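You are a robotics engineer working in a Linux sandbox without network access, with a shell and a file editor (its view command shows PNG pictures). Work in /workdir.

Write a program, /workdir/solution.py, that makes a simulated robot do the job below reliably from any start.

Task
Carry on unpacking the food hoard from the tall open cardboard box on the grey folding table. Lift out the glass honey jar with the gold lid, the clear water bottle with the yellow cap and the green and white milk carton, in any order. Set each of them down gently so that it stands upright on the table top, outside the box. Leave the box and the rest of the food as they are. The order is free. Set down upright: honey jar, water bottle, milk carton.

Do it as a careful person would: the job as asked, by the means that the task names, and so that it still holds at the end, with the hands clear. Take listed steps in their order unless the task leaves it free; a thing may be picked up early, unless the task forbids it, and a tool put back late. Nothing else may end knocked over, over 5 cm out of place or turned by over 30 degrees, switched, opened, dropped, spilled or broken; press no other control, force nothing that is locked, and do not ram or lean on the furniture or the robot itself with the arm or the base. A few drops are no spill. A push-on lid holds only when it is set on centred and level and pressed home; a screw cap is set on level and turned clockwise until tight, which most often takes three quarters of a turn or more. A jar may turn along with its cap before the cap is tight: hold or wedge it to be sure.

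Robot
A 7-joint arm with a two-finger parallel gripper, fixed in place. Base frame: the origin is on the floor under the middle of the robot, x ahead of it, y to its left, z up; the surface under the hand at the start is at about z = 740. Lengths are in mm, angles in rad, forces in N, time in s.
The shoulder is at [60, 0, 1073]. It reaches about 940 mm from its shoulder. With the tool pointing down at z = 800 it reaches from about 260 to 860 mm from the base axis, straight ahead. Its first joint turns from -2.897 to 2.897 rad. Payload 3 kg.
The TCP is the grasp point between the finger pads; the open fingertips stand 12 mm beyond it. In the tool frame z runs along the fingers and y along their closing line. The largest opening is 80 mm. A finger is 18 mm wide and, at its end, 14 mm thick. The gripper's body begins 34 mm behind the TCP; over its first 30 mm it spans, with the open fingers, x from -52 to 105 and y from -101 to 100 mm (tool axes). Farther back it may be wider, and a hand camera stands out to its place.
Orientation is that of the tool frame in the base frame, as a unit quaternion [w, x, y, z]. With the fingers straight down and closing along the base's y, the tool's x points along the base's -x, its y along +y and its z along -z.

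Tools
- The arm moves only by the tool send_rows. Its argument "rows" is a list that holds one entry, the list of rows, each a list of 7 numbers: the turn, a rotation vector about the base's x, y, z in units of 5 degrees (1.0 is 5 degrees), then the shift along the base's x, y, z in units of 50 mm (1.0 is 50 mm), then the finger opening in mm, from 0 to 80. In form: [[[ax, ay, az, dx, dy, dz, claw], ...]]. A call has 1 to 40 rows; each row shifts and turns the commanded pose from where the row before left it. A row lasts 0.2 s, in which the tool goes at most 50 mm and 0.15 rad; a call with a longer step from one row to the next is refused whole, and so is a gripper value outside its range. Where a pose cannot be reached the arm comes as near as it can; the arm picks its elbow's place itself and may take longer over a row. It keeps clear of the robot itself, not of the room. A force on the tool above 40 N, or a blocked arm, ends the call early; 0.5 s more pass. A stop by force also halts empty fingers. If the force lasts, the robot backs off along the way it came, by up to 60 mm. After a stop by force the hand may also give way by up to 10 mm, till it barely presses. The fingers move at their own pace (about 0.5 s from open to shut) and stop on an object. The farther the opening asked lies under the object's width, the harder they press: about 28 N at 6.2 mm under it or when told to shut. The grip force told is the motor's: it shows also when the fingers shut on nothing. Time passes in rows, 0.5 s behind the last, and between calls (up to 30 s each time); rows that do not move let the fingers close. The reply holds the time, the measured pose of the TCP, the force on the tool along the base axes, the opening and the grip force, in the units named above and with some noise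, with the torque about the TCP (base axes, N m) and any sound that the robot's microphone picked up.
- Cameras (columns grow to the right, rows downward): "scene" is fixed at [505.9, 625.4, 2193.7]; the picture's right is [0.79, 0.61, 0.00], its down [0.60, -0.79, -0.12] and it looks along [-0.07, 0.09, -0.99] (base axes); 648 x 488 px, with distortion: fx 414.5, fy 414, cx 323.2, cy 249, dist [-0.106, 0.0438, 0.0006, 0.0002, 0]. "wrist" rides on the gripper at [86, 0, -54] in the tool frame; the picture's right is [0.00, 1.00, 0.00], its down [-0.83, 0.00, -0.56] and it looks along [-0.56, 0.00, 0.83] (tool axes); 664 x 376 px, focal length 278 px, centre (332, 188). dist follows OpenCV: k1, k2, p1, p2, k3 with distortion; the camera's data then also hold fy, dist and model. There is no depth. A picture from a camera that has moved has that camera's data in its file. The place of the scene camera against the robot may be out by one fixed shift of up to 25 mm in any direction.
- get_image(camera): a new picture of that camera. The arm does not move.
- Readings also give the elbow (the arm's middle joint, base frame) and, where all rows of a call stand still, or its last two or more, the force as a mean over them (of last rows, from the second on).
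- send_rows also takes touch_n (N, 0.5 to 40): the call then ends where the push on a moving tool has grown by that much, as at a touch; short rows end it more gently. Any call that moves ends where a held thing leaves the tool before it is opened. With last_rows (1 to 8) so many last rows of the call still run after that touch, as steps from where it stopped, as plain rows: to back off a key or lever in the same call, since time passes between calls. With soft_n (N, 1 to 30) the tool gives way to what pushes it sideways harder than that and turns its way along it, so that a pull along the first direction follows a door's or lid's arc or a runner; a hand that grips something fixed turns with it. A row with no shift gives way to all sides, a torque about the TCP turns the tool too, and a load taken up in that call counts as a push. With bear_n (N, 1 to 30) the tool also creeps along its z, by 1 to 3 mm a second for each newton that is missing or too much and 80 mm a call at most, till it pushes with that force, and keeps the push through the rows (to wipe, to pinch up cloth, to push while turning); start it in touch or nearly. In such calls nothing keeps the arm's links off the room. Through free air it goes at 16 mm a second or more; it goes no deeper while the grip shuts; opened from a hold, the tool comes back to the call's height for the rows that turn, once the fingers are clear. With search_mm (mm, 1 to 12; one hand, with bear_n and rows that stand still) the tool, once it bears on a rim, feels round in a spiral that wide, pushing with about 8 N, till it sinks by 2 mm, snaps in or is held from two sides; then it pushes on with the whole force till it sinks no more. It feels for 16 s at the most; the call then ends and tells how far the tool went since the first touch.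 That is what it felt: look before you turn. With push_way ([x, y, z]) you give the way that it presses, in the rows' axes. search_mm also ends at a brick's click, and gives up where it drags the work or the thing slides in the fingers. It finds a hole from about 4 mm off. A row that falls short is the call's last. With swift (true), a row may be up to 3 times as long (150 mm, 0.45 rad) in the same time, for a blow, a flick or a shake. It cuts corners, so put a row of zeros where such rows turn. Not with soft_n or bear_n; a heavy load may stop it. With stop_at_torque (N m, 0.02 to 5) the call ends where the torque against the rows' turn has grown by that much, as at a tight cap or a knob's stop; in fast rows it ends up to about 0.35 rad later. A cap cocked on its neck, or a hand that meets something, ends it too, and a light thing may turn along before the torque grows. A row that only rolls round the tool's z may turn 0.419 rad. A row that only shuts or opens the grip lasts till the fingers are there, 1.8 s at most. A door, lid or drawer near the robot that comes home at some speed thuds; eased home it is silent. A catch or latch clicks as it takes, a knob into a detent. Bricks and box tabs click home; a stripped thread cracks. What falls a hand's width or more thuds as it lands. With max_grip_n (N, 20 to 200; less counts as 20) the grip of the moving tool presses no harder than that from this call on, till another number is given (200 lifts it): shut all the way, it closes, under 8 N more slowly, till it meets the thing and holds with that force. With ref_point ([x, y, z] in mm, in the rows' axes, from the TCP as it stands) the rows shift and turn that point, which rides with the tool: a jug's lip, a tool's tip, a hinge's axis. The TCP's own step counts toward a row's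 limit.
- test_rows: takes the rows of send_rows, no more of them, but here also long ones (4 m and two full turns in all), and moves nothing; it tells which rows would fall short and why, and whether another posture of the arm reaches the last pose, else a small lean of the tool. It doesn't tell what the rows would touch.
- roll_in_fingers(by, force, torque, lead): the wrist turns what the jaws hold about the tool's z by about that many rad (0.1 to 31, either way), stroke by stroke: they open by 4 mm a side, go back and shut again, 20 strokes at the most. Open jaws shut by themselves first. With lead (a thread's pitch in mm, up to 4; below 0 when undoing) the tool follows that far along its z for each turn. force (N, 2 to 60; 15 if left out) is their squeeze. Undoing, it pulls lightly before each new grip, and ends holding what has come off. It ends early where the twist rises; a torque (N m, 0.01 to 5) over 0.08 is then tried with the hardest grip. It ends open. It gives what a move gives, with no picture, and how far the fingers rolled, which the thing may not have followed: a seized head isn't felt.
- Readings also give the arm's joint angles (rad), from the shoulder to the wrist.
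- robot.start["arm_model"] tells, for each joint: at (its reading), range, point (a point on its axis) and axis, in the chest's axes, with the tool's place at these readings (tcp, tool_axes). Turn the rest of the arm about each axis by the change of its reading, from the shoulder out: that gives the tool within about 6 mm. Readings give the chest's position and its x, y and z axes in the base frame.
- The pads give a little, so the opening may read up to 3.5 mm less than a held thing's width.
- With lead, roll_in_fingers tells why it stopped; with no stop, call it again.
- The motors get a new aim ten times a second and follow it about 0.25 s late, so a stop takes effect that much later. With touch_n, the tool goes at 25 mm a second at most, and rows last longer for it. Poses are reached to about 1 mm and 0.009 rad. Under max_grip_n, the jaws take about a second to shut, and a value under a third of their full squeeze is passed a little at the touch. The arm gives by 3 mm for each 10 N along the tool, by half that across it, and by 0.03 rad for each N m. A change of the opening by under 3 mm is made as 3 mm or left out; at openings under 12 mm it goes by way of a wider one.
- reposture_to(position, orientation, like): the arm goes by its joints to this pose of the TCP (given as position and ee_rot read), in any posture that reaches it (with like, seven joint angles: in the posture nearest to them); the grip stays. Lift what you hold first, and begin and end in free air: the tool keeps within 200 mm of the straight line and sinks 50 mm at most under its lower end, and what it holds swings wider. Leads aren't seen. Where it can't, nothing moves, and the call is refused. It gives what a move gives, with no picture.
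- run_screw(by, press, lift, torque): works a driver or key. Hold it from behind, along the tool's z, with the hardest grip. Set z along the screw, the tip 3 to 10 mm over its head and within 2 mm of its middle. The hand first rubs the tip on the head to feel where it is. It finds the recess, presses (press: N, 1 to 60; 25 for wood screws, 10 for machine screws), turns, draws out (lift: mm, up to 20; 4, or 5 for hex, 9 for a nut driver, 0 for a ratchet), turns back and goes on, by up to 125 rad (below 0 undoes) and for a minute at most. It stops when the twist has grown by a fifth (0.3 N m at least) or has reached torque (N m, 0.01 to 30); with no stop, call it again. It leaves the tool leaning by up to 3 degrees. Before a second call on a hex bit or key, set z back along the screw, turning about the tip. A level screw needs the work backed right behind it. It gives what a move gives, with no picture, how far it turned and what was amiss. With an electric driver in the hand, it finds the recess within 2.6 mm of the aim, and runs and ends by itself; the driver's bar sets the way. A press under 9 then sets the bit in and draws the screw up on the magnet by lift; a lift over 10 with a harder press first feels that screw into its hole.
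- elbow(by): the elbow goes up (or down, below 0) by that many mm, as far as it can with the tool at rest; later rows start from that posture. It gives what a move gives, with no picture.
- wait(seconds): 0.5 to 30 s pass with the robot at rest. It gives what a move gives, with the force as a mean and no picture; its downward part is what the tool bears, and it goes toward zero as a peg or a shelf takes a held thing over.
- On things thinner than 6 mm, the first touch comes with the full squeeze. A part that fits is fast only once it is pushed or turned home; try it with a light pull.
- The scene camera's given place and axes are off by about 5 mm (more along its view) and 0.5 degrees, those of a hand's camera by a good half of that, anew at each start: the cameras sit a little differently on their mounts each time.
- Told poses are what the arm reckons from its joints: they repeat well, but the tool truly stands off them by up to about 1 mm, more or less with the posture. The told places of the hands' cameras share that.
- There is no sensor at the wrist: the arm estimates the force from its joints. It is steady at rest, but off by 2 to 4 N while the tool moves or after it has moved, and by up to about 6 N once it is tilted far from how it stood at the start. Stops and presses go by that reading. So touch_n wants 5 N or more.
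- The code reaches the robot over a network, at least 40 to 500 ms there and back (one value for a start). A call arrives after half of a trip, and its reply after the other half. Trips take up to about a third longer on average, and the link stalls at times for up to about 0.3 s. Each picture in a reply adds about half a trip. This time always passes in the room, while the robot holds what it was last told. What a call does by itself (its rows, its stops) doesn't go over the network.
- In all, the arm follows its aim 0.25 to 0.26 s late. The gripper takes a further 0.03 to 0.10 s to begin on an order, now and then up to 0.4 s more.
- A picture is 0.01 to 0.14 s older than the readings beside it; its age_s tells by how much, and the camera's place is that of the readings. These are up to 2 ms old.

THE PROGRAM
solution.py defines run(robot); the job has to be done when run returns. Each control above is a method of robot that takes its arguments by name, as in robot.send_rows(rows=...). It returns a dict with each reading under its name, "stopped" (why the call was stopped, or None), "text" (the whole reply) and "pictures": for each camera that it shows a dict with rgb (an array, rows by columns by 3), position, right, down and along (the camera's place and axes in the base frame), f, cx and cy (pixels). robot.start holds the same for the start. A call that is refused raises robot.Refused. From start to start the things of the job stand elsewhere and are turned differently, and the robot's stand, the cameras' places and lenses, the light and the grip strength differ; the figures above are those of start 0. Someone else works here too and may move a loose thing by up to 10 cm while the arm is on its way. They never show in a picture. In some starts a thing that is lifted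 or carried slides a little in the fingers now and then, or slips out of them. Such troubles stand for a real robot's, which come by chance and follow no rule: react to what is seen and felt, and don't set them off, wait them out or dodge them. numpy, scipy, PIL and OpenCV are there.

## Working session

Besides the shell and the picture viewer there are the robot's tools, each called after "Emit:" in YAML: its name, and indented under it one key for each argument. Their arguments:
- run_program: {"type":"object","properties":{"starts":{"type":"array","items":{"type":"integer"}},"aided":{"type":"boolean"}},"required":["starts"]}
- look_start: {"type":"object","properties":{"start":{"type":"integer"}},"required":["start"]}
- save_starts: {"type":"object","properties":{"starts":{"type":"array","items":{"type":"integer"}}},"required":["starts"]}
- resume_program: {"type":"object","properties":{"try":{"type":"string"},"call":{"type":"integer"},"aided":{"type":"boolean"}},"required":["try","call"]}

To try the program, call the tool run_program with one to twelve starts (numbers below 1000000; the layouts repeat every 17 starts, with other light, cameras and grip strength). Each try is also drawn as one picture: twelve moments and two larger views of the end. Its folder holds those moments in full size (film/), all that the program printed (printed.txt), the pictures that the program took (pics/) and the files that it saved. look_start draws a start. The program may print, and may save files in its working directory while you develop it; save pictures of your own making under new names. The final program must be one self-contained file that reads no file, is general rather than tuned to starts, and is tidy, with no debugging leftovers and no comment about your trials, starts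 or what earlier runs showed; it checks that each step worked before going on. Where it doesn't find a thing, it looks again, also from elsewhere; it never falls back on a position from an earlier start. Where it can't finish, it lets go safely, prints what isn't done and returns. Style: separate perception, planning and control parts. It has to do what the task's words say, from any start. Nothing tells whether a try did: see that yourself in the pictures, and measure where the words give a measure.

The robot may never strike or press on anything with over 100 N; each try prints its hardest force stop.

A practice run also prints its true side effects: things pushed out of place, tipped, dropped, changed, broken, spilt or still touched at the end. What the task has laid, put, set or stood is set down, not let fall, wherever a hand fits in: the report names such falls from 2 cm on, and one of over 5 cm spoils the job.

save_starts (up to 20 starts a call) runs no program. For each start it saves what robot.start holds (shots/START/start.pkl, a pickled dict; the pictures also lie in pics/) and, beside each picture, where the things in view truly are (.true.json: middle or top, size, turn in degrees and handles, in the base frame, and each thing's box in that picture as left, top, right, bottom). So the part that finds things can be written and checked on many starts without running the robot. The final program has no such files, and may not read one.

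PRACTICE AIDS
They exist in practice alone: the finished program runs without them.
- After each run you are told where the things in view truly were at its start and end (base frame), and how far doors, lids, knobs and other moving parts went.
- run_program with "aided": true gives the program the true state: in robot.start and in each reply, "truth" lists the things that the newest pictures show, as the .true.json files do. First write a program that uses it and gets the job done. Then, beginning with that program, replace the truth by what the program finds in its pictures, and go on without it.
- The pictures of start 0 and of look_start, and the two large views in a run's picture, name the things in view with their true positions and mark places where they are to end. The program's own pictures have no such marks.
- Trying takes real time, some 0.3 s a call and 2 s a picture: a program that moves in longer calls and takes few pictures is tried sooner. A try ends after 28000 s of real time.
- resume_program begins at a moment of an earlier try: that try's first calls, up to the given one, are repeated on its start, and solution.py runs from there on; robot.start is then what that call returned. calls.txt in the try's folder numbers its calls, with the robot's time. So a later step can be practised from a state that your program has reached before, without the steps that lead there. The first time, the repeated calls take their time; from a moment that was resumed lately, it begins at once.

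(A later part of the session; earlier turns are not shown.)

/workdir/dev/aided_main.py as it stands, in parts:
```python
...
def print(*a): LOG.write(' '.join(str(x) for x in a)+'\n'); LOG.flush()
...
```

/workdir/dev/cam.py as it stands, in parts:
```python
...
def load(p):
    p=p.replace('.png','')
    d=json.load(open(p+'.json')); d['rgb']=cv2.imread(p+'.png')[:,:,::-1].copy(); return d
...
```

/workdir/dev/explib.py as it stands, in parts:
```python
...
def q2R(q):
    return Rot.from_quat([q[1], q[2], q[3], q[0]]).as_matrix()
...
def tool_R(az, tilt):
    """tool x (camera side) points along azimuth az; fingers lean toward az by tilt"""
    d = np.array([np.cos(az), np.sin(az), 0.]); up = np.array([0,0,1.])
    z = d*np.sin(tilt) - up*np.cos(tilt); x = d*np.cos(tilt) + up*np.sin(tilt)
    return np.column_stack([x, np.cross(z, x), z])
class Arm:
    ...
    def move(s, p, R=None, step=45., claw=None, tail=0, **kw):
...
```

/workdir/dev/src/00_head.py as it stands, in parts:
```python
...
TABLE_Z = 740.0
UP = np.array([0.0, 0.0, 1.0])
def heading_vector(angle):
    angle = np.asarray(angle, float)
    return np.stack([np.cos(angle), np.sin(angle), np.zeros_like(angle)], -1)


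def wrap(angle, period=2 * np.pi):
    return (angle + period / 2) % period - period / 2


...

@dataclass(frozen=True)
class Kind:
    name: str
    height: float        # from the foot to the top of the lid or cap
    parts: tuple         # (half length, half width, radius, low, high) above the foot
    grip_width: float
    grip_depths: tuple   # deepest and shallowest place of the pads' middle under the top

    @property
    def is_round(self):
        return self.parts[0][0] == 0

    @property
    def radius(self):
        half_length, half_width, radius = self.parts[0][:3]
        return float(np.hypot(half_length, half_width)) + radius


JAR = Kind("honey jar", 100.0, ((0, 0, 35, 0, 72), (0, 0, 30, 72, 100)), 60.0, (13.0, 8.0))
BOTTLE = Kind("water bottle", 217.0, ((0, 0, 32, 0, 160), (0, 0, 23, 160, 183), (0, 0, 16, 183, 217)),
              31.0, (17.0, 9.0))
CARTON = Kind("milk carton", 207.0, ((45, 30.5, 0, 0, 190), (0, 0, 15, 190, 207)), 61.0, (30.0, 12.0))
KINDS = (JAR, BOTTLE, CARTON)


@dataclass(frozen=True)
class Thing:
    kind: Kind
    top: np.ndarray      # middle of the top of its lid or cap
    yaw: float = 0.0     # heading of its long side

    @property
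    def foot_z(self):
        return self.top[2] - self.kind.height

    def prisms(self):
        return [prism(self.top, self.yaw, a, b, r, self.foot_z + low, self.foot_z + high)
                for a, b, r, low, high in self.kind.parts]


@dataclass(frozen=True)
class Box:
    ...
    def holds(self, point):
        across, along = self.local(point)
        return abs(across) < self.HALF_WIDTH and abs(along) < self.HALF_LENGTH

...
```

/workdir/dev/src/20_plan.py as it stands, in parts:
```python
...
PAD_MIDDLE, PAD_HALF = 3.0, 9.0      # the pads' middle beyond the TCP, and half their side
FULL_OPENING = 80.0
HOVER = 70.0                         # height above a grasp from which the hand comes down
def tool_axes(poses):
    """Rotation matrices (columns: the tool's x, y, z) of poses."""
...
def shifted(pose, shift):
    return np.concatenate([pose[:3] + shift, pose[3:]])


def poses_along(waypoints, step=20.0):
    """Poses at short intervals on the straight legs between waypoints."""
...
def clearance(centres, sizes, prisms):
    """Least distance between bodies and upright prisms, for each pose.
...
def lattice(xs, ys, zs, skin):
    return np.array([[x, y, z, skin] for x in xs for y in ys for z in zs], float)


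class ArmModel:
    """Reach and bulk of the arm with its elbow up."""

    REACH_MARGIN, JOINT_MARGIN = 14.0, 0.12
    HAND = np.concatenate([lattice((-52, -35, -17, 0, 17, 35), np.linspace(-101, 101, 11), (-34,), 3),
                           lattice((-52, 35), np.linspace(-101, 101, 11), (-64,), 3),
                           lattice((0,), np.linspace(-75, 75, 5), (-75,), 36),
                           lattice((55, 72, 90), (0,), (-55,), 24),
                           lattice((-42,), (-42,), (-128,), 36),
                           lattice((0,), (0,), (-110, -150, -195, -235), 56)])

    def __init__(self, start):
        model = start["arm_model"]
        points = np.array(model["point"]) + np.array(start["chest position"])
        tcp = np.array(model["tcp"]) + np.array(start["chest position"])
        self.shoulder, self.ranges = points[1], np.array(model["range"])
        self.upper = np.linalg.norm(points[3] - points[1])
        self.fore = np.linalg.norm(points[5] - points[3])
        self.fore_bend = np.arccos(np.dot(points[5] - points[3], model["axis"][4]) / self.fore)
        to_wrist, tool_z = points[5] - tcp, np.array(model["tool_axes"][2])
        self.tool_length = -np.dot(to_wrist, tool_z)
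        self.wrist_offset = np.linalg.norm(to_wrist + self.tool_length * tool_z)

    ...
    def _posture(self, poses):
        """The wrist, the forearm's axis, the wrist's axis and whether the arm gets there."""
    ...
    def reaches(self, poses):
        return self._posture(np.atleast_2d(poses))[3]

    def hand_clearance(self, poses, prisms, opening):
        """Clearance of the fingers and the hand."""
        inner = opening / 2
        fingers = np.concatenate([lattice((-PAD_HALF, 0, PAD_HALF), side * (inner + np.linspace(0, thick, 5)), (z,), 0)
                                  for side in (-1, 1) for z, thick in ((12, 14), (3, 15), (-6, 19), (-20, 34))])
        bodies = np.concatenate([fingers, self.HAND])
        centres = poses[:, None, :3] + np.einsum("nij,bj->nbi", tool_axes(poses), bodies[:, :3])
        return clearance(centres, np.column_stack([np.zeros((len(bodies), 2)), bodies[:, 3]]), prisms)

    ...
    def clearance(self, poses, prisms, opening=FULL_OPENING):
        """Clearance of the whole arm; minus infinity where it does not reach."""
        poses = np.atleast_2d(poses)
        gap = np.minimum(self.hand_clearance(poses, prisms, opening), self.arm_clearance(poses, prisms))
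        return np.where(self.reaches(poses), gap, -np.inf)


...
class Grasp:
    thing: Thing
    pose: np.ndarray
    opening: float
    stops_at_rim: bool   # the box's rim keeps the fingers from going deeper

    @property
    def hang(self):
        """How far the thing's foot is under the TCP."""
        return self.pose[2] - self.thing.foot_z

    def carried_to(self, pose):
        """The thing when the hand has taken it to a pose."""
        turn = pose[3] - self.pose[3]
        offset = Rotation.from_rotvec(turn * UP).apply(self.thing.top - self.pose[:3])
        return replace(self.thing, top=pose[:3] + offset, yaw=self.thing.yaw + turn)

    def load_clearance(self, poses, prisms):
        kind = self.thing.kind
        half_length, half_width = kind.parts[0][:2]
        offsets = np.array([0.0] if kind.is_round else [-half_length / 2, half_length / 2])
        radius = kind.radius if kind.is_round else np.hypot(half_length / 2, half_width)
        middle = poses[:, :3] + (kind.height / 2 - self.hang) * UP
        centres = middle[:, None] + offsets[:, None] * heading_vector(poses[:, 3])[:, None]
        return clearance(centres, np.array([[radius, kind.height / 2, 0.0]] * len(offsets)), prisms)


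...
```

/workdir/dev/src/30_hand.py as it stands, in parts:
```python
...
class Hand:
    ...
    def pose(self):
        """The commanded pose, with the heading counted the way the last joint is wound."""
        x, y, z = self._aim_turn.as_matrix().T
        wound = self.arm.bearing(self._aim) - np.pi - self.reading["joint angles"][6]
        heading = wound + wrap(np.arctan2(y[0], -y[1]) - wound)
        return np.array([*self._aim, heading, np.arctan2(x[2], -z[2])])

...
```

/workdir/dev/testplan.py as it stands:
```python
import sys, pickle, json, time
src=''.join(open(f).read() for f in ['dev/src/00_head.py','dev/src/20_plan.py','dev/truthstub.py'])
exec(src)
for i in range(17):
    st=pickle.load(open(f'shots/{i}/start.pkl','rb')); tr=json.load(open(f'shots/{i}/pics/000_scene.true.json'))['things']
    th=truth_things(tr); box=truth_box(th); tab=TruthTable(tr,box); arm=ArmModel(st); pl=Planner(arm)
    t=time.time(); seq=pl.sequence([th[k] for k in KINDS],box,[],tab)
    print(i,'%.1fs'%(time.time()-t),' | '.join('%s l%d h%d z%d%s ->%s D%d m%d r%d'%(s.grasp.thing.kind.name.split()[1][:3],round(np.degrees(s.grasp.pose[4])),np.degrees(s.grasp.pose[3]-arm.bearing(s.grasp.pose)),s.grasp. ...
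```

Emit:
run_program:
  starts: [0,6,2,4,5,7]
  aided: true

```text
start 0: the program ran to its end; ended at 61 s after 36 calls; force stops 0; side effects: honey tipped; honey was dropped, not set down; picture: runs/009_start0/film.png
truly, at the start (base frame, mm): honey jar middle [519.0, 479.0, 1011.0], turned -135.0 degrees; folding table top [555.0, 774.0, 740.0], turned -135.0 degrees; water bottle middle [616.0, 410.0, 960.0], turned -135.0 degrees; long life milk carton middle [636.0, 333.0, 955.0], turned -135.0 degrees; tuck flap middle [408.0, 278.0, 1047.0], turned to 3.0 degrees (shut 0.0, open 90.0); cardboard box lid middle [464.0, 325.0, 1029.0], turned to 180.1 degrees (shut 0.0, open 180.0); lid middle [519.0, 479.0, 1056.0], turned -135.0 degrees; lid middle [616.0, 410.0, 1063.0], turned -135.0 degrees; lid middle [636.0, 333.0, 1054.0], turned -135.0 degrees; can of kidney beans middle [523.0, 484.0, 908.0], turned -25.0 degrees
truly, at the end (base frame, mm): honey jar middle [560.0, 380.0, 874.0], turned -151.0 degrees; folding table top [555.0, 774.0, 740.0], turned -135.0 degrees; water bottle middle [629.0, 413.0, 960.0], turned -128.0 degrees; long life milk carton middle [643.0, 325.0, 955.0], turned -133.0 degrees; lid middle [629.0, 413.0, 1063.0], turned -128.0 degrees; locking tongue middle [639.0, 490.0, 1017.0], turned to -6.0 degrees (shut 0.0, open 60.0); locking tab middle [631.0, 481.0, 1001.0], turned to -0.0 degrees (shut 0.0, open 90.0); cardboard box lid middle [465.0, 325.0, 1028.0], turned to 180.4 degrees (shut 0.0, open 180.0); lid middle [643.0, 325.0, 1054.0], turned -133.0 degrees; can of kidney beans middle [521.0, 486.0, 908.0], turned -25.0 degrees; tuck flap middle [408.0, 278.0, 1047.0], turned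 to 3.0 degrees (shut 0.0, open 90.0); tall cardboard box middle [569.0, 422.0, 885.0], turned -135.0 degrees; trail meal pouch middle [552.0, 438.0, 834.0]; lid middle [583.0, 357.0, 844.0], turned -151.0 degrees; can of kidney beans middle [523.0, 485.0, 798.0], turned -94.0 degrees; can of tomatoes middle [618.0, 417.0, 798.0], turned -138.0 degrees
truly, parts that move: tuck flap turns from 0 (shut) to 90 (open) degrees: 3 at the start, 3 to 3 on the way, 3 at the end; cardboard box lid turns from 0 (shut) to 180 (open) degrees: 180.1 at the start, 180.1 to 180.4 on the way, 180.4 at the end; locking tongue turns from 0 (shut) to 60 (open) degrees: -6 at the start, -6 to -6 on the way, -6 at the end; locking tab turns from 0 (shut) to 90 (open) degrees: -0 at the start, -0 to -0 on the way, -0 at the end

start 6: the program ran to its end; ended at 143 s after 76 calls; force stops 0; side effects: none; picture: runs/009_start6/film.png
truly, at the start (base frame, mm): honey jar middle [613.0, 631.0, 1011.0], turned -135.0 degrees; folding table top [555.0, 774.0, 740.0], turned -135.0 degrees; water bottle middle [710.0, 562.0, 960.0], turned -135.0 degrees; long life milk carton middle [730.0, 485.0, 955.0], turned -135.0 degrees; tuck flap middle [502.0, 430.0, 1047.0], turned to 3.0 degrees (shut 0.0, open 90.0); cardboard box lid middle [558.0, 477.0, 1029.0], turned to 180.1 degrees (shut 0.0, open 180.0); lid middle [730.0, 485.0, 1054.0], turned -135.0 degrees
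truly, at the end (base frame, mm): honey jar middle [340.0, 802.0, 788.0], turned -113.0 degrees; folding table top [555.0, 774.0, 740.0], turned -135.0 degrees; water bottle middle [271.0, 613.0, 846.0], turned -105.0 degrees; long life milk carton middle [198.0, 760.0, 841.0], turned -100.0 degrees; lid middle [271.0, 613.0, 950.0], turned -105.0 degrees; lid middle [198.0, 760.0, 941.0], turned -100.0 degrees; tuck flap middle [502.0, 430.0, 1047.0], turned to 3.0 degrees (shut 0.0, open 90.0); cardboard box lid middle [558.0, 477.0, 1028.0], turned to 180.4 degrees (shut 0.0, open 180.0)
truly, parts that move: tuck flap turns from 0 (shut) to 90 (open) degrees: 3 at the start, 3 to 3 on the way, 3 at the end; cardboard box lid turns from 0 (shut) to 180 (open) degrees: 180.1 at the start, 180.1 to 180.4 on the way, 180.4 at the end; locking tongue turns from 0 (shut) to 60 (open) degrees: -6 at the start, -6 to -6 on the way, -6 at the end; locking tab turns from 0 (shut) to 90 (open) degrees: -0 at the start, -0 to -0 on the way, -0 at the end

start 2: the program ran to its end; ended at 164 s after 78 calls; force stops 0; side effects: none; picture: runs/009_start2/film.png
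truly, at the start (base frame, mm): honey jar middle [-12.0, 737.0, 1011.0], turned -90.0 degrees; folding table top [-155.0, 890.0, 740.0], turned -90.0 degrees; water bottle middle [105.0, 757.0, 960.0], turned -90.0 degrees; long life milk carton middle [173.0, 717.0, 955.0], turned -90.0 degrees; tuck flap middle [51.0, 517.0, 1047.0], turned to 3.0 degrees (shut 0.0, open 90.0); cardboard box lid middle [58.0, 590.0, 1029.0], turned to 180.1 degrees (shut 0.0, open 180.0); lid middle [173.0, 717.0, 1054.0], turned -90.0 degrees; lid middle [105.0, 757.0, 1063.0], turned -90.0 degrees; lid middle [-12.0, 737.0, 1056.0], turned -90.0 degrees; locking tongue middle [65.0, 830.0, 1017.0], turned to -6.0 degrees (shut 0.0, open 60.0); locking tab middle [65.0, 818.0, 1001.0], turned to -0.0 degrees (shut 0.0, open 90.0); can of kidney beans middle [-13.0, 743.0, 908.0], turned 20.0 degrees
truly, at the end (base frame, mm): honey jar middle [-340.0, 640.0, 788.0], turned -61.0 degrees; folding table top [-155.0, 890.0, 740.0], turned -90.0 degrees; water bottle middle [-401.0, 522.0, 846.0], turned -47.0 degrees; long life milk carton middle [-260.0, 460.0, 841.0], turned -55.0 degrees; lid middle [-260.0, 460.0, 941.0], turned -55.0 degrees; lid middle [-401.0, 522.0, 950.0], turned -47.0 degrees; tuck flap middle [51.0, 517.0, 1046.0], turned to 3.0 degrees (shut 0.0, open 90.0); cardboard box lid middle [58.0, 590.0, 1028.0], turned to 180.5 degrees (shut 0.0, open 180.0)
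truly, parts that move: tuck flap turns from 0 (shut) to 90 (open) degrees: 3 at the start, 3 to 3 on the way, 3 at the end; cardboard box lid turns from 0 (shut) to 180 (open) degrees: 180.1 at the start, 180.1 to 180.5 on the way, 180.5 at the end; locking tongue turns from 0 (shut) to 60 (open) degrees: -6 at the start, -6 to -6 on the way, -6 at the end; locking tab turns from 0 (shut) to 90 (open) degrees: -0 at the start, -0.1 to -0 on the way, -0.1 at the end

start 4: the program ran to its end; ended at 162 s after 77 calls; force stops 0; side effects: none; picture: runs/009_start4/film.png
truly, at the start (base frame, mm): honey jar middle [406.0, 592.0, 1011.0], turned -135.0 degrees; folding table top [555.0, 774.0, 740.0], turned -135.0 degrees; water bottle middle [503.0, 523.0, 960.0], turned -135.0 degrees; long life milk carton middle [523.0, 446.0, 955.0], turned -135.0 degrees; tuck flap middle [295.0, 391.0, 1047.0], turned to 3.0 degrees (shut 0.0, open 90.0); cardboard box lid middle [351.0, 438.0, 1029.0], turned to 180.1 degrees (shut 0.0, open 180.0); lid middle [406.0, 592.0, 1056.0], turned -135.0 degrees
truly, at the end (base frame, mm): honey jar middle [59.0, 639.0, 788.0], turned -105.0 degrees; folding table top [555.0, 774.0, 740.0], turned -135.0 degrees; water bottle middle [41.0, 538.0, 846.0], turned -90.0 degrees; long life milk carton middle [161.0, 701.0, 841.0], turned -97.0 degrees; lid middle [41.0, 538.0, 950.0], turned -90.0 degrees; tuck flap middle [295.0, 391.0, 1047.0], turned to 3.0 degrees (shut 0.0, open 90.0); lid middle [161.0, 701.0, 941.0], turned -97.0 degrees; cardboard box lid middle [351.0, 438.0, 1028.0], turned to 180.4 degrees (shut 0.0, open 180.0)
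truly, parts that move: tuck flap turns from 0 (shut) to 90 (open) degrees: 3 at the start, 3 to 3 on the way, 3 at the end; cardboard box lid turns from 0 (shut) to 180 (open) degrees: 180.1 at the start, 180.1 to 180.4 on the way, 180.4 at the end; locking tongue turns from 0 (shut) to 60 (open) degrees: -6 at the start, -6 to -6 on the way, -6 at the end; locking tab turns from 0 (shut) to 90 (open) degrees: -0 at the start, -0.1 to -0 on the way, -0.1 at the end

start 5: the program ran to its end; ended at 139 s after 76 calls; force stops 0; side effects: none; picture: runs/009_start5/film.png
truly, at the start (base frame, mm): honey jar middle [411.0, 587.0, 1011.0], turned -135.0 degrees; folding table top [590.0, 739.0, 740.0], turned -135.0 degrees; water bottle middle [508.0, 518.0, 960.0], turned -135.0 degrees; long life milk carton middle [528.0, 441.0, 955.0], turned -135.0 degrees; tuck flap middle [300.0, 386.0, 1047.0], turned to 3.0 degrees (shut 0.0, open 90.0); lid middle [528.0, 441.0, 1054.0], turned -135.0 degrees; cardboard box lid middle [356.0, 433.0, 1029.0], turned to 180.1 degrees (shut 0.0, open 180.0); lid middle [508.0, 518.0, 1063.0], turned -135.0 degrees; lid middle [411.0, 587.0, 1056.0], turned -135.0 degrees
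truly, at the end (base frame, mm): honey jar middle [41.0, 540.0, 788.0], turned -102.0 degrees; folding table top [590.0, 739.0, 740.0], turned -135.0 degrees; water bottle middle [240.0, 741.0, 846.0], turned -107.0 degrees; long life milk carton middle [138.0, 660.0, 841.0], turned -96.0 degrees; lid middle [240.0, 741.0, 950.0], turned -107.0 degrees; lid middle [138.0, 660.0, 941.0], turned -96.0 degrees; cardboard box lid middle [356.0, 433.0, 1028.0], turned to 180.4 degrees (shut 0.0, open 180.0); locking tongue middle [531.0, 598.0, 1017.0], turned to -6.0 degrees (shut 0.0, open 60.0); locking tab middle [522.0, 589.0, 1001.0], turned to -0.0 degrees (shut 0.0, open 90.0); tuck flap middle [300.0, 386.0, 1047.0], turned to 3.0 degrees (shut 0.0, open 90.0); can of kidney beans middle [414.0, 592.0, 908.0], turned -25.0 degrees
truly, parts that move: tuck flap turns from 0 (shut) to 90 (open) degrees: 3 at the start, 3 to 3 on the way, 3 at the end; cardboard box lid turns from 0 (shut) to 180 (open) degrees: 180.1 at the start, 180.1 to 180.4 on the way, 180.4 at the end; locking tongue turns from 0 (shut) to 60 (open) degrees: -6 at the start, -6 to -6 on the way, -6 at the end; locking tab turns from 0 (shut) to 90 (open) degrees: -0 at the start, -0 to -0 on the way, -0 at the end

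start 7: the program ran to its end; ended at 171 s after 77 calls; force stops 0; side effects: none; picture: runs/009_start7/film.png
truly, at the start (base frame, mm): honey jar middle [471.0, 597.0, 1011.0], turned -135.0 degrees; folding table top [590.0, 810.0, 740.0], turned -135.0 degrees; water bottle middle [568.0, 529.0, 960.0], turned -135.0 degrees; long life milk carton middle [588.0, 452.0, 955.0], turned -135.0 degrees; tuck flap middle [360.0, 397.0, 1047.0], turned to 3.0 degrees (shut 0.0, open 90.0); cardboard box lid middle [416.0, 444.0, 1029.0], turned to 180.1 degrees (shut 0.0, open 180.0); lid middle [471.0, 597.0, 1056.0], turned -135.0 degrees; lid middle [568.0, 529.0, 1063.0], turned -135.0 degrees; lid middle [588.0, 452.0, 1054.0], turned -135.0 degrees
truly, at the end (base frame, mm): honey jar middle [160.0, 720.0, 788.0], turned -108.0 degrees; folding table top [590.0, 810.0, 740.0], turned -135.0 degrees; water bottle middle [263.0, 760.0, 846.0], turned -105.0 degrees; long life milk carton middle [60.0, 638.0, 841.0], turned -90.0 degrees; lid middle [263.0, 760.0, 950.0], turned -105.0 degrees; lid middle [60.0, 638.0, 941.0], turned -90.0 degrees; cardboard box lid middle [416.0, 444.0, 1028.0], turned to 180.5 degrees (shut 0.0, open 180.0); tuck flap middle [360.0, 397.0, 1046.0], turned to 3.0 degrees (shut 0.0, open 90.0); lid middle [160.0, 720.0, 832.0], turned -108.0 degrees; locking tongue middle [591.0, 608.0, 1017.0], turned to -6.0 degrees (shut 0.0, open 60.0); can of kidney beans middle [475.0, 602.0, 908.0], turned -25.0 degrees; locking tab middle [583.0, 600.0, 1001.0], turned to -0.1 degrees (shut 0.0, open 90.0)
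truly, parts that move: tuck flap turns from 0 (shut) to 90 (open) degrees: 3 at the start, 3 to 3 on the way, 3 at the end; cardboard box lid turns from 0 (shut) to 180 (open) degrees: 180.1 at the start, 180.1 to 180.5 on the way, 180.5 at the end; locking tongue turns from 0 (shut) to 60 (open) degrees: -6 at the start, -6 to -6 on the way, -6 at the end; locking tab turns from 0 (shut) to 90 (open) degrees: -0 at the start, -0.1 to -0 on the way, -0.1 at the end
```

```bash
cd /workdir; cut -c1-190 runs/009_start0/log.txt; grep -c lost runs/009_start*/log.txt; python3 - <<'EOF'
import re,glob
for f in sorted(glob.glob('runs/009_start[2-7]/log.txt')):
    out=[]
    for l in open(f):
        m=re.search(r'^\s+(\w+) tcp .* rel \[(.*?)\] tilt (\d+) open ([\d.]+) ([\d.]+)',l)
        if m:
            if m[1] not in('down','placed'): out[-1]+=' %s/%s'%(m[2].split()[2].rstrip('.'),m[3])
            if m[1]=='grip': out[-1]+='(w%s g%s)'%(m[4],m[5])
        else: out.append(l.split()[1])
    print(f,*out,sep='\n   ')
EOF
```

```text
honey jar [ 519.    479.   1053.      0.81    0.  ] [320. 680. 830.   1.   0.]
   down tcp [519.0, 479.3, 1052.3] rel [  0.  -0. -41.] tilt 0 open 79.9 0.0 F [-0.2, -2.0, -1.2] t 42.6   
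   grip tcp [519.1, 479.3, 1052.4] rel [ -0.  -0. -41.] tilt 0 open 58.0 28.8 F [-0.2, -1.7, -1.0] t 44.0   
   up12 tcp [518.9, 479.3, 1064.3] rel [ -1.  -0. -41.] tilt 0 open 58.0 28.4 F [1.3, -0.2, -4.4] t 45.9   
   lift tcp [519.3, 479.8, 1086.3] rel [ -0.   0. -41.] tilt 0 open 58.0 28.1 F [-1.0, -1.4, -5.1] t 47.3   
   lift tcp [518.8, 479.0, 1119.5] rel [ -1.   0. -40.] tilt 0 open 58.0 28.2 F [-0.2, -1.8, -3.6] t 48.7   
   lift tcp [518.9, 478.4, 1148.0] rel [  40.  -89. -194.] tilt 84 open 0.0 21.7 F [1.0, 0.0, 0.2] t 50.0 stopped in row 4: the held thing left the tool; the commanded pose is now the measur
[]
   lost tcp [518.8, 478.5, 1147.8] rel [  41.  -98. -274.] tilt 133 open 0.0 20.9 F [1.6, -0.3, -0.2] t 51.6   
   lost tcp [518.5, 478.6, 1207.9] rel [  42.  -99. -334.] tilt 132 open 79.9 0.0 F [1.1, 0.0, 0.8] t 54.9   
honey jar [ 519.    479.   1053.      0.81    0.  ] [320. 680. 830.   1.   0.]
MOVED honey jar [ 519.  479. 1063.] {'name': 'honey jar', 'centre': [560.0, 380.0, 874.0], 'size': [70.0, 70.0, 96.0], 'yaw': -151.0, 'tilt': 132, 'foot_top_z': [808.0, 940.0]}
MOVED honey jar [ 519.  479. 1063.] {'name': 'honey jar', 'centre': [560.0, 380.0, 874.0], 'size': [70.0, 70.0, 96.0], 'yaw': -151.0, 'tilt': 132, 'foot_top_z': [808.0, 940.0]}
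runs/009_start0/log.txt:2
runs/009_start2/log.txt:0
runs/009_start4/log.txt:0
runs/009_start5/log.txt:0
runs/009_start6/log.txt:0
runs/009_start7/log.txt:0
runs/009_start2/log.txt
   jar -42/0(w58.3 g32.8) -54/0 -54/0 -54/0 -54/1 -53/1 -53/1 -54/1
   bottle -99/0(w30.6 g32.8) -99/0 -99/0 -99/1 -99/1 -100/1 -100/1 -99/0
   carton -89/0(w59.0 g32.7) -89/0 -89/0 -88/1 -89/0 -88/0 -93/0 -93/0
runs/009_start4/log.txt
   jar -42/0(w58.9 g37.5) -42/0 -42/0 -42/0 -42/1 -42/0 -42/0 -42/0
   carton -89/0(w59.0 g37.1) -89/0 -89/0 -89/0 -89/0 -89/0 -89/0 -89/0
   bottle -96/0(w30.6 g36.9) -96/0 -96/0 -96/0 -96/0 -95/0 -96/0 -96/0
runs/009_start5/log.txt
   carton -87/0(w59.1 g28.2) -87/1 -87/1 -87/1 -87/1 -87/1 -87/1 -87/1
   jar -42/0(w59.1 g27.5) -42/0 -42/0 -42/0 -41/1 -42/0 -41/0 -42/0
   bottle -96/0(w30.7 g27.8) -96/0 -97/0 -96/0 -96/0 -96/0 -96/0 -96/0
runs/009_start6/log.txt
   jar -42/0(w58.7 g20.0) -41/0 -42/0 -41/1 -42/1 -41/0 -42/0 -42/0
   carton -89/0(w59.4 g20.3) -89/0 -89/0 -89/0 -89/0 -89/0 -93/1 -93/1
   bottle -96/0(w30.5 g20.0) -95/0 -96/0 -96/0 -95/0 -96/0 -96/1 -96/0
runs/009_start7/log.txt
   jar -42/0(w59.1 g20.2) -41/0 -42/0 -41/1 -42/1 -42/1 -41/0 -42/0
   carton -89/0(w59.3 g20.0) -89/1 -90/0 -89/0 -89/0 -89/0 -89/1 -89/1
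   bottle -96/0(w30.6 g20.4) -95/0 -95/0 -96/0 -96/0 -96/1 -96/1 -96/1
```

```bash
cd /workdir; cat dev/explib.py > solution.py; cat >> solution.py <<'EOF'
def run(robot):
    import io, contextlib
    a = Arm(robot)
    def mv(*x, **k):
        with contextlib.redirect_stdout(io.StringIO()): return a.move(*x, **k)
    c = robot.start['pictures']['scene']['position']
    mv([500,0,1400], tool_R(np.pi*1.5, 0))
    R = np.column_stack([[0,-1,0],[0,0,-1],[1,0,0]]).astype(float)
    mv([c[0]+30, c[1], 1600], R)
    l = mv([c[0]+30, c[1], 1680], R); print(l['position'], l['ee_rot'])
    r = robot.get_image(camera='scene'); pickle.dump((l, r['pictures']['scene']), open('side.pkl','wb'))
EOF
```

```text
(no output)
```

Emit:
run_program:
  starts: [12]

```text
start 12: the program ran to its end; ended at 7 s after 4 calls; force stops 0; side effects: none; picture: runs/010_start12/film.png
truly, at the start (base frame, mm): honey jar middle [655.0, 91.0, 1011.0], turned 180.0 degrees; folding table top [890.0, 155.0, 740.0], turned -180.0 degrees; water bottle middle [675.0, -26.0, 960.0], turned 180.0 degrees; long life milk carton middle [635.0, -94.0, 955.0], turned -180.0 degrees; lid middle [655.0, 91.0, 1056.0], turned -180.0 degrees; tuck flap middle [435.0, 28.0, 1047.0], turned to 3.0 degrees (shut 0.0, open 90.0); cardboard box lid middle [508.0, 21.0, 1029.0], turned to 180.1 degrees (shut 0.0, open 180.0); lid middle [675.0, -26.0, 1063.0], turned 180.0 degrees; lid middle [635.0, -94.0, 1054.0], turned -180.0 degrees; locking tongue middle [748.0, 14.0, 1017.0], turned to -6.0 degrees (shut 0.0, open 60.0); locking tab middle [736.0, 14.0, 1001.0], turned to -0.0 degrees (shut 0.0, open 90.0); can of kidney beans middle [661.0, 92.0, 908.0], turned -70.0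 degrees; tall cardboard box middle [650.0, 16.0, 885.0], turned -180.0 degrees
truly, at the end (base frame, mm): honey jar middle [655.0, 91.0, 1011.0], turned 180.0 degrees; folding table top [890.0, 155.0, 740.0], turned -180.0 degrees; water bottle middle [675.0, -26.0, 960.0], turned 180.0 degrees; long life milk carton middle [635.0, -94.0, 955.0], turned -180.0 degrees
truly, parts that move: tuck flap turns from 0 (shut) to 90 (open) degrees: 3 at the start, 3 to 3 on the way, 3 at the end; cardboard box lid turns from 0 (shut) to 180 (open) degrees: 180.1 at the start, 180.1 to 180.1 on the way, 180.1 at the end; locking tongue turns from 0 (shut) to 60 (open) degrees: -6 at the start, -6 to -6 on the way, -6 at the end; locking tab turns from 0 (shut) to 90 (open) degrees: -0 at the start, -0 to -0 on the way, -0 at the end
[606.9, -178.4, 1679.7] [0.498, -0.5, 0.503, -0.5]
```

```bash
cd /workdir; python3 - <<'EOF'
import pickle, numpy as np, cv2, sys
sys.path.insert(0,'dev')
from explib import q2R
l,c=pickle.load(open('runs/010_start12/side.pkl','rb'))
R=q2R(l['ee_rot']); p=np.array(l['position'])
S=4
zs=np.arange(-200,40,1/S); xs=np.arange(120,-110,-1/S)
Z,X=np.meshgrid(zs,xs)
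P=p+np.stack([X,np.zeros_like(X),Z],-1)@R.T-c['position']
u=P@c['right']/(P@c['along']); v=P@c['down']/(P@c['along']); r2=u*u+v*v; k=c['dist']
f=1+k[0]*r2+k[1]*r2*r2
im=cv2.remap(c['rgb'][:,:,::-1].copy(),(u*f*c['f']+c['cx']).astype('f'),(v*f*c['fy']+c['cy']).astype('f'),cv2.INTER_CUBIC)
for z in range(-200,40,20): cv2.line(im,((z+200)*S,0),((z+200)*S,im.shape[0]),(0,0,255),1); cv2.putText(im,str(z),((z+200)*S+2,12),0,.45,(0,255,255))
for x in range(-100,120,20): cv2.line(im,(0,(120-x)*S),(im.shape[1],(120-x)*S),(0,0,255),1); cv2.putText(im,str(x),(2,(120-x)*S-2),0,.45,(0,255,255))
cv2.imwrite('/tmp/a.png',im); print(c['position'],p)
EOF
```

```text
[ 576.9 -179.  2084.3] [ 606.9 -178.4 1679.7]
```

View /tmp/a.png

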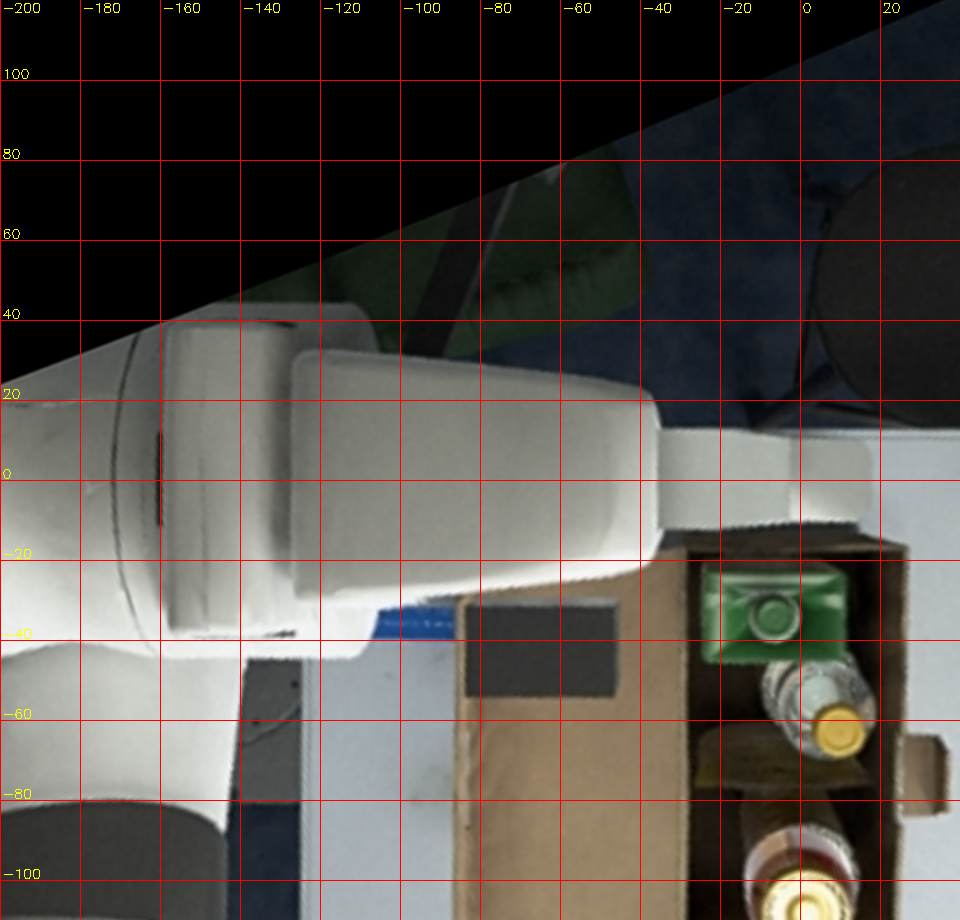

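```bash
cd /workdir/dev/src; python3 - <<'EOF'
s=open('00_head.py').read()
s=s.replace('''JAR = Kind("honey jar", 100.0, ((0, 0, 35, 0, 72), (0, 0, 30, 72, 100)), 60.0, (13.0, 8.0))''','''JAR = Kind("honey jar", 100.0, ((0, 0, 35, 0, 72), (0, 0, 30, 72, 100)), 70.0, (31.0, 9.0))''')
s=s.replace("31.0, (17.0, 9.0))","31.0, (23.0, 9.0))").replace("61.0, (30.0, 12.0))","61.0, (34.0, 14.0))")
open('00_head.py','w').write(s)

s=open('20_plan.py').read()
a=s.index("    HAND = np.concatenate"); b=s.index("    def __init__(self, start):")
s=s[:a]+'''    # Balls (x, y, z, radius) in the tool frame: the back of the hand, and its front in outline or in detail.
    HAND_BACK = np.concatenate([lattice((55, 72, 90), (0,), (-55,), 24), lattice((-42,), (-42,), (-128,), 36),
                                lattice((0,), (0,), (-120, -155, -195, -235), 54)])
    HAND_OUTLINE = np.concatenate([lattice((0,), (-52, 52), (0, -20), 19), lattice((-40,), (0,), (-65,), 36),
                                   lattice((0,), np.linspace(-78, 78, 7), (-62,), 34)])
    HAND_DETAIL = np.concatenate([lattice((-20, -7, 7, 20), np.linspace(-100, 100, 17), (-34,), 3),
                                  lattice((-26, 26), np.linspace(-100, 100, 11), (-55, -80), 3),
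                                  lattice((-53, -36), (-30, 0, 30), (-44, -64, -86), 3)])
    FINGER = ((12, 16), (3, 16), (-5, 17), (-23, 28))      # thickness along the tool's z
    # Balls (back along the forearm, to its left, radius) from the wrist on.
    FOREARM = np.array([(0, 0, 66), (60, 0, 64), (130, 0, 64), (200, 0, 66), (270, 0, 70), (340, 0, 80),
                        (0, 80, 58), (60, 85, 48), (130, 70, 46)], float)

'''+s[b:]
a=s.index("    def hand_clearance"); b=s.index("@dataclass(frozen=True)\nclass Grasp")
s=s[:a]+'''    def clearance(self, poses, prisms, opening=None):
        """Clearance of the whole arm, minus infinity where it does not reach; in detail if an opening is given."""
        poses = np.atleast_2d(poses)
        front = [self.HAND_OUTLINE] if opening is None else [self.HAND_DETAIL] + [
            lattice((-PAD_HALF, 0, PAD_HALF), side * (opening / 2 + np.linspace(0, thick, 6)), (z,), 0)
            for side in (-1, 1) for z, thick in self.FINGER]
        hand = np.concatenate([self.HAND_BACK, *front])
        wrist, forearm, left, reached = self._posture(poses)
        centres = np.concatenate([poses[:, None, :3] + hand[:, :3] @ tool_axes(poses).transpose(0, 2, 1),
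                                  wrist[:, None] - self.FOREARM[:, :1] * forearm[:, None]
                                  + self.FOREARM[:, 1:2] * left[:, None]], axis=1)
        radii = np.concatenate([hand[:, 3], self.FOREARM[:, 2]])
        gaps = np.full(len(poses), -np.inf)
        if reached.any():
            gaps[reached] = clearance(centres[reached], np.column_stack([0 * radii, 0 * radii, radii]), prisms)
        return gaps


'''+s[b:]
s=s.replace('''    opening: float
    stops_at_rim: bool ''','''    opening: float
    shortfall: float     # how much shallower than the best it holds the thing
    stops_at_rim: bool ''')
a=s.index("@dataclass(frozen=True)\nclass Transfer")
s=s[:a]+'''@dataclass(frozen=True)
class Transfer:
    grasp: Grasp
    route: list          # poses from the lifted pose to just above the place
    place: np.ndarray    # the pose at which the thing stands on the table
    merit: float


def obstacles(box, things):
    return box.prisms() + [part for thing in things for part in thing.prisms()]


class GraspPlanner:
    """Finds how a thing can be held and lifted straight up."""

    LEANS = np.radians(np.arange(0, 51, 5))
    OVERFLY = 35.0       # gap between a carried thing's foot and what it passes over
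    WALL_GAP = 26.0      # gap between a thing and the box's wall that takes a finger
    MOST_EASING = 16.0   # a thing that is shifted by no more than this still stands on what bore it

    def __init__(self, arm):
        self.arm = arm

    def _headings(self, thing):
        bearing = self.arm.bearing(thing.top)
        if thing.kind.is_round:
            return bearing + np.radians([0, -15, 15, -30, -60, -90, -120])
        nearest = bearing + wrap(thing.yaw - bearing, np.pi)
        return np.array([nearest, nearest - np.pi])

    def deepest(self, thing, heading, lean, box, others):
        """The deepest grasp with this heading and lean, or None."""
        kind = thing.kind
        finger = tool_axes([0, 0, 0, heading, lean])[:, 2]
        depths = np.arange(kind.grip_depths[0], kind.grip_depths[1] - 0.1, -1.0)
        poses = np.array([[*(thing.top - depth * UP - PAD_MIDDLE * finger), heading, lean] for depth in depths])
        options = []
        for opening in sorted({min(FULL_OPENING, kind.grip_width + slack) for slack in (24, 11)}, reverse=True):
            clear_of_box = self.arm.clearance(poses, box.prisms(), opening) > 0.9
            clear_of_things = self.arm.clearance(poses, [p for t in (thing, *others) for p in t.prisms()], opening) > 0.9
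            for first in np.flatnonzero(clear_of_box & clear_of_things)[:1]:
                at_rim = first > 0 and bool(clear_of_things[first - 1])
                options.append(Grasp(thing, poses[first], opening, depths[0] - depths[first], at_rim))
        return min(options, key=lambda grasp: grasp.shortfall + 2.5 * (grasp.opening < options[0].opening), default=None)

    def lifted(self, grasp, box):
        rise = box.centre[2] + self.OVERFLY - grasp.thing.foot_z if box.holds(grasp.thing.top) else 0.0
        return shifted(grasp.pose, max(rise, HOVER) * UP)

    def grasps(self, thing, box, others):
        """For each lean that serves, from the most upright hand on, the deepest grasp."""
        prisms = obstacles(box, others)
        for lean in self.LEANS:
            best = None
            for heading in self._headings(thing):
                rough = Grasp(thing, np.array([*(thing.top - thing.kind.grip_depths[1] * UP), heading, lean]), 0, 0, False)
                if not self.arm.reaches(shifted(self.lifted(rough, box), -20 * UP))[0]:
                    continue
                grasp = self.deepest(thing, heading, lean, box, others)
                if grasp is None or (best is not None and grasp.shortfall > best.shortfall - 2.5):
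                    continue
                lift = poses_along([grasp.pose, self.lifted(grasp, box)], 15.0)
                if self.arm.clearance(lift, prisms, grasp.opening).min() > 0:
                    best = grasp
                    if best.shortfall < 3:
                        break
            if best is not None:
                yield best

    def easing(self, grasp, box, others):
        """A short level shift away from the wall that makes room for a deeper grasp, or None."""
        if not grasp.stops_at_rim:
            return None
        thing, closing = grasp.thing, tool_axes(grasp.pose)[:, 1]
        for distance in (self.MOST_EASING - 2, self.MOST_EASING):
            for shift in (distance * closing, -distance * closing):
                moved = replace(thing, top=thing.top + shift)
                deeper = self.deepest(moved, grasp.pose[3], grasp.pose[4], box, others)
                if deeper is not None and deeper.shortfall < grasp.shortfall - 5 and box.holds(moved.top) \\
                        and grasp.load_clearance(shifted(grasp.pose, shift)[None], obstacles(box, others)[len(box.prisms()):])[0] > 3:
                    return shift
        return None


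class TransferPlanner:
    """Chooses places on the table, routes to them, and the order of the things."""

    LEAST_GAP, AMPLE_GAP = 15.0, 55.0
    LAST_DROP = 60.0     # the last part of the way down is plumb

    def __init__(self, arm):
        self.arm = arm
        self.grasping = GraspPlanner(arm)

    def _gaps(self, grasp, poses, prisms):
        return np.minimum(self.arm.clearance(poses, prisms), grasp.load_clearance(poses, prisms))

    def _above(self, places, height):
        """Poses at a height over the places, drawn in toward the robot as far as the reach demands."""
        poses = places.copy()
        poses[:, 2] = height
        for _ in range(8):
            poses[:, :3] -= 20.0 * ~self.arm.reaches(poses)[:, None] * heading_vector(self.arm.bearing(poses))
        return poses

    def route(self, grasp, start, place, prisms):
        """Waypoints from the lifted pose to just above the place, or None."""
        above_all = max(part[7] for part in prisms) + self.grasping.OVERFLY + grasp.hang
        inward = -heading_vector(self.arm.bearing(start))
        for height in sorted({start[2], max(start[2], above_all)}):
            descent = [self._above(place[None], height)[0], shifted(place, self.LAST_DROP * UP)]
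            for draw_in in (0.0, 50.0, 100.0):
                waypoints = [start, shifted(start, draw_in * inward + (height - start[2]) * UP), *descent]
                poses = poses_along(waypoints, 15.0)
                gaps = self._gaps(grasp, poses, prisms)
                over_box = np.linalg.norm(poses[:, :2] - start[:2], axis=1) < 200
                if np.isfinite(gaps[0]) and np.all(gaps > np.where(over_box, min(27.0, gaps[0] - 2), self.LEAST_GAP)):
                    return waypoints
        return None

    def _way_down(self, grasp, places, height, prisms):
        """The least gap on the way down to each place."""
        low, high = places + [0, 0, self.LAST_DROP, 0, 0], self._above(places, height)
        gaps = np.full(len(places), np.inf)
        for poses in (places, high, low, (low + high) / 2, (3 * low + high) / 4, (low + 3 * high) / 4):
            keep = gaps > self.LEAST_GAP
            if keep.any():
                gaps[keep] = np.minimum(gaps[keep], self._gaps(grasp, poses[keep], prisms))
        return gaps

    def places(self, grasp, start, box, table):
        """Poses that stand the thing on free table, with the gaps that the table and the box leave there."""
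        spots, room = table.spots(grasp.thing.kind.radius + self.LEAST_GAP)
        turns = (0.0, -np.pi / 2) if grasp.pose[4] < 0.1 else (0.0,)
        places = np.concatenate([np.column_stack([spots, np.full(len(spots), TABLE_Z + grasp.hang),
                                                  self.arm.bearing(spots) + turn, np.full(len(spots), grasp.pose[4])])
                                 for turn in turns])
        gaps = np.minimum(np.tile(room, len(turns)) - grasp.thing.kind.radius,
                          self._way_down(grasp, places, start[2], box.prisms()))
        return places[gaps > self.LEAST_GAP], gaps[gaps > self.LEAST_GAP]

    def transfers(self, grasp, start, places, gaps, box, others):
        """Transfers to places well apart from each other, the best first."""
        on_table = [part for thing in others if not box.holds(thing.top) for part in thing.prisms()]
        if on_table and len(places):
            gaps = np.minimum(gaps, self._way_down(grasp, places, start[2], on_table))
        distance = np.linalg.norm(places[:, :2] - self.arm.shoulder[:2], axis=1)
        way = np.linalg.norm(places[:, :2] - start[:2], axis=1)
        merit = (np.minimum(gaps, self.AMPLE_GAP) + 0.02 * distance - 0.015 * way - 12 * grasp.pose[4]
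                 - 3 * np.abs(places[:, 3] - grasp.pose[3]))
        merit[gaps <= self.LEAST_GAP] = -np.inf
        for _ in range(12):
            if not np.isfinite(merit).any():
                return
            index = np.argmax(merit)
            route = self.route(grasp, start, places[index], obstacles(box, others))
            if route is not None:
                yield Transfer(grasp, route, places[index], merit[index])
            merit[np.linalg.norm(places[:, :2] - places[index, :2], axis=1) < (30 if route is None else 70)] = -np.inf

    def _options(self, thing, box, neighbours, table):
        """Grasps of a thing, each with its lifted pose, its places and a cost for holding it less deeply."""
        options = []
        for grasp in itertools.islice(self.grasping.grasps(thing, box, neighbours), 0, 5, 2):
            start = self.grasping.lifted(grasp, box)
            cost = 2.0 if self.grasping.easing(grasp, box, neighbours) is not None else grasp.shortfall
            options.append((grasp, start, *self.places(grasp, start, box, table), cost))
        return options

    def sequence(self, waiting, box, standing, table):
        """Transfers for as many of the waiting things as can be had, with deep grasps and ample gaps."""
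        known = {}

        def extend(waiting, placed, width):
            best, best_rank = [], (0, 0.0)
            for thing in waiting:
                rest = [other for other in waiting if other is not thing]
                key = (thing.kind, *(other.kind for other in rest))
                if key not in known:
                    known[key] = self._options(thing, box, rest + standing, table)
                found = [replace(transfer, merit=transfer.merit - 1.5 * cost)
                         for grasp, start, places, gaps, cost in known[key]
                         for transfer in itertools.islice(
                             self.transfers(grasp, start, places, gaps, box, rest + standing + placed), width)]
                for transfer in sorted(found, key=lambda option: -option.merit)[:width + 1 if rest else 1]:
                    steps = [transfer] + extend(rest, placed + [transfer.grasp.carried_to(transfer.place)], 1)
                    merits = [step.merit for step in steps]
                    rank = (len(steps), sum(merits) + min(merits))
                    if rank > best_rank:
                        best, best_rank = steps, rank
            return best

        return extend(list(waiting), [], 3)

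'''
s=s.replace("    WALL_GAP = 26.0      # gap between a thing and the box's wall that takes a finger\n","")
open('20_plan.py','w').write(s)
EOF
cd /workdir; sed -i 's/Planner(arm)/TransferPlanner(arm)/; s/ r%d/ s%d/; s/len(s.route))/s.grasp.shortfall)/' dev/testplan.py; python3 dev/testplan.py
```

```text
0 6.9s jar l0 h-14 z1035 ->[280 760] D791 m63 s0 | car l0 h14 z1043R ->[400 700] D778 m60 s14 | bot l5 h0 z1049 ->[280 620] D657 m59 s0
1 2.5s car l40 h12 z1046R ->[440 820] D903 m53 s18 | jar l25 h0 z1041 ->[340 660] D716 m47 s7 | bot l45 h0 z1049 ->[260 780] D805 m51 s0
2 6.5s jar l5 h-15 z1034 ->[-400  660] D804 m61 s0 | car l15 h8 z1044R ->[-280  760] D832 m57 s16 | bot l20 h0 z1049 ->[-280  580] D672 m56 s0
3 3.4s jar l25 h0 z1041 ->[-300 -780] D859 m46 s7 | bot l30 h0 z1049 ->[-100 -860] D874 m50 s0 | car l0 h-106 z1043R ->[  20 -780] D781 m35 s14
4 4.5s jar l0 h14 z1035 ->[ 60 560] D560 m52 s0 | car l0 h1 z1043R ->[220 760] D776 m59 s14 | bot l5 h0 z1049 ->[100 680] D681 m58 s0
5 4.0s jar l0 h14 z1035 ->[ 60 560] D560 m58 s0 | bot l15 h15 z1049 ->[260 780] D805 m59 s0 | car l0 h1 z1043R ->[160 660] D667 m49 s14
6 3.1s car l35 h9 z1046R ->[360 840] D891 m53 s18 | jar l30 h0 z1041 ->[280 680] D714 m46 s7 | bot l45 h0 z1049 ->[200 780] D792 m51 s0
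7 4.8s jar l0 h-29 z1035 ->[180 760] D769 m63 s0 | car l5 h4 z1043R ->[120 620] D622 m53 s15 | bot l15 h0 z1049 ->[300 780] D816 m56 s0
8 4.1s jar l0 h-29 z1035 ->[160 740] D746 m63 s0 | car l10 h5 z1044R ->[300 780] D816 m58 s16 | bot l5 h0 z1049 ->[140 620] D625 m57 s0
9 7.5s jar l0 h-15 z1035 ->[280 760] D791 m62 s0 | car l15 h14 z1044R ->[440 740] D831 m57 s16 | bot l20 h0 z1049 ->[320 640] D690 m57 s0
10 7.7s jar l0 h-29 z1035 ->[700 400] D754 m63 s0 | car l10 h9 z1044R ->[820 300] D817 m58 s16 | bot l0 h0 z1050 ->[580 340] D621 m59 s0
11 6.6s jar l0 h-14 z1035 ->[180 760] D769 m62 s0 | car l0 h11 z1043R ->[360 720] D780 m59 s14 | bot l5 h0 z1049 ->[240 620] D645 m59 s0
12 7.3s jar l0 h-29 z1035 ->[700 400] D754 m63 s0 | car l10 h9 z1044R ->[800 300] D798 m58 s16 | bot l0 h0 z1050 ->[580 340] D621 m59 s0
13 7.8s jar l0 h-15 z1035 ->[320 740] D784 m63 s0 | car l0 h16 z1043R ->[440 680] D778 m60 s14 | bot l0 h0 z1050 ->[300 600] D646 m60 s0
14 8.5s jar l0 h-14 z1035 ->[260 760] D785 m62 s0 | car l5 h15 z1043R ->[400 720] D796 m58 s15 | bot l10 h0 z1049 ->[300 620] D664 m58 s0
15 8.1s jar l15 h0 z1039 ->[-400  680] D820 m53 s5 | car l25 h8 z1045R ->[-300  760] D840 m52 s17 | bot l30 h0 z1049 ->[-280  620] D707 m54 s0
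16 8.8s jar l15 h0 z1039 ->[240 800] D820 m53 s5 | bot l30 h0 z1052 ->[360 820] D873 m53 s3 | car l25 h9 z1045R ->[280 660] D695 m52 s17
```

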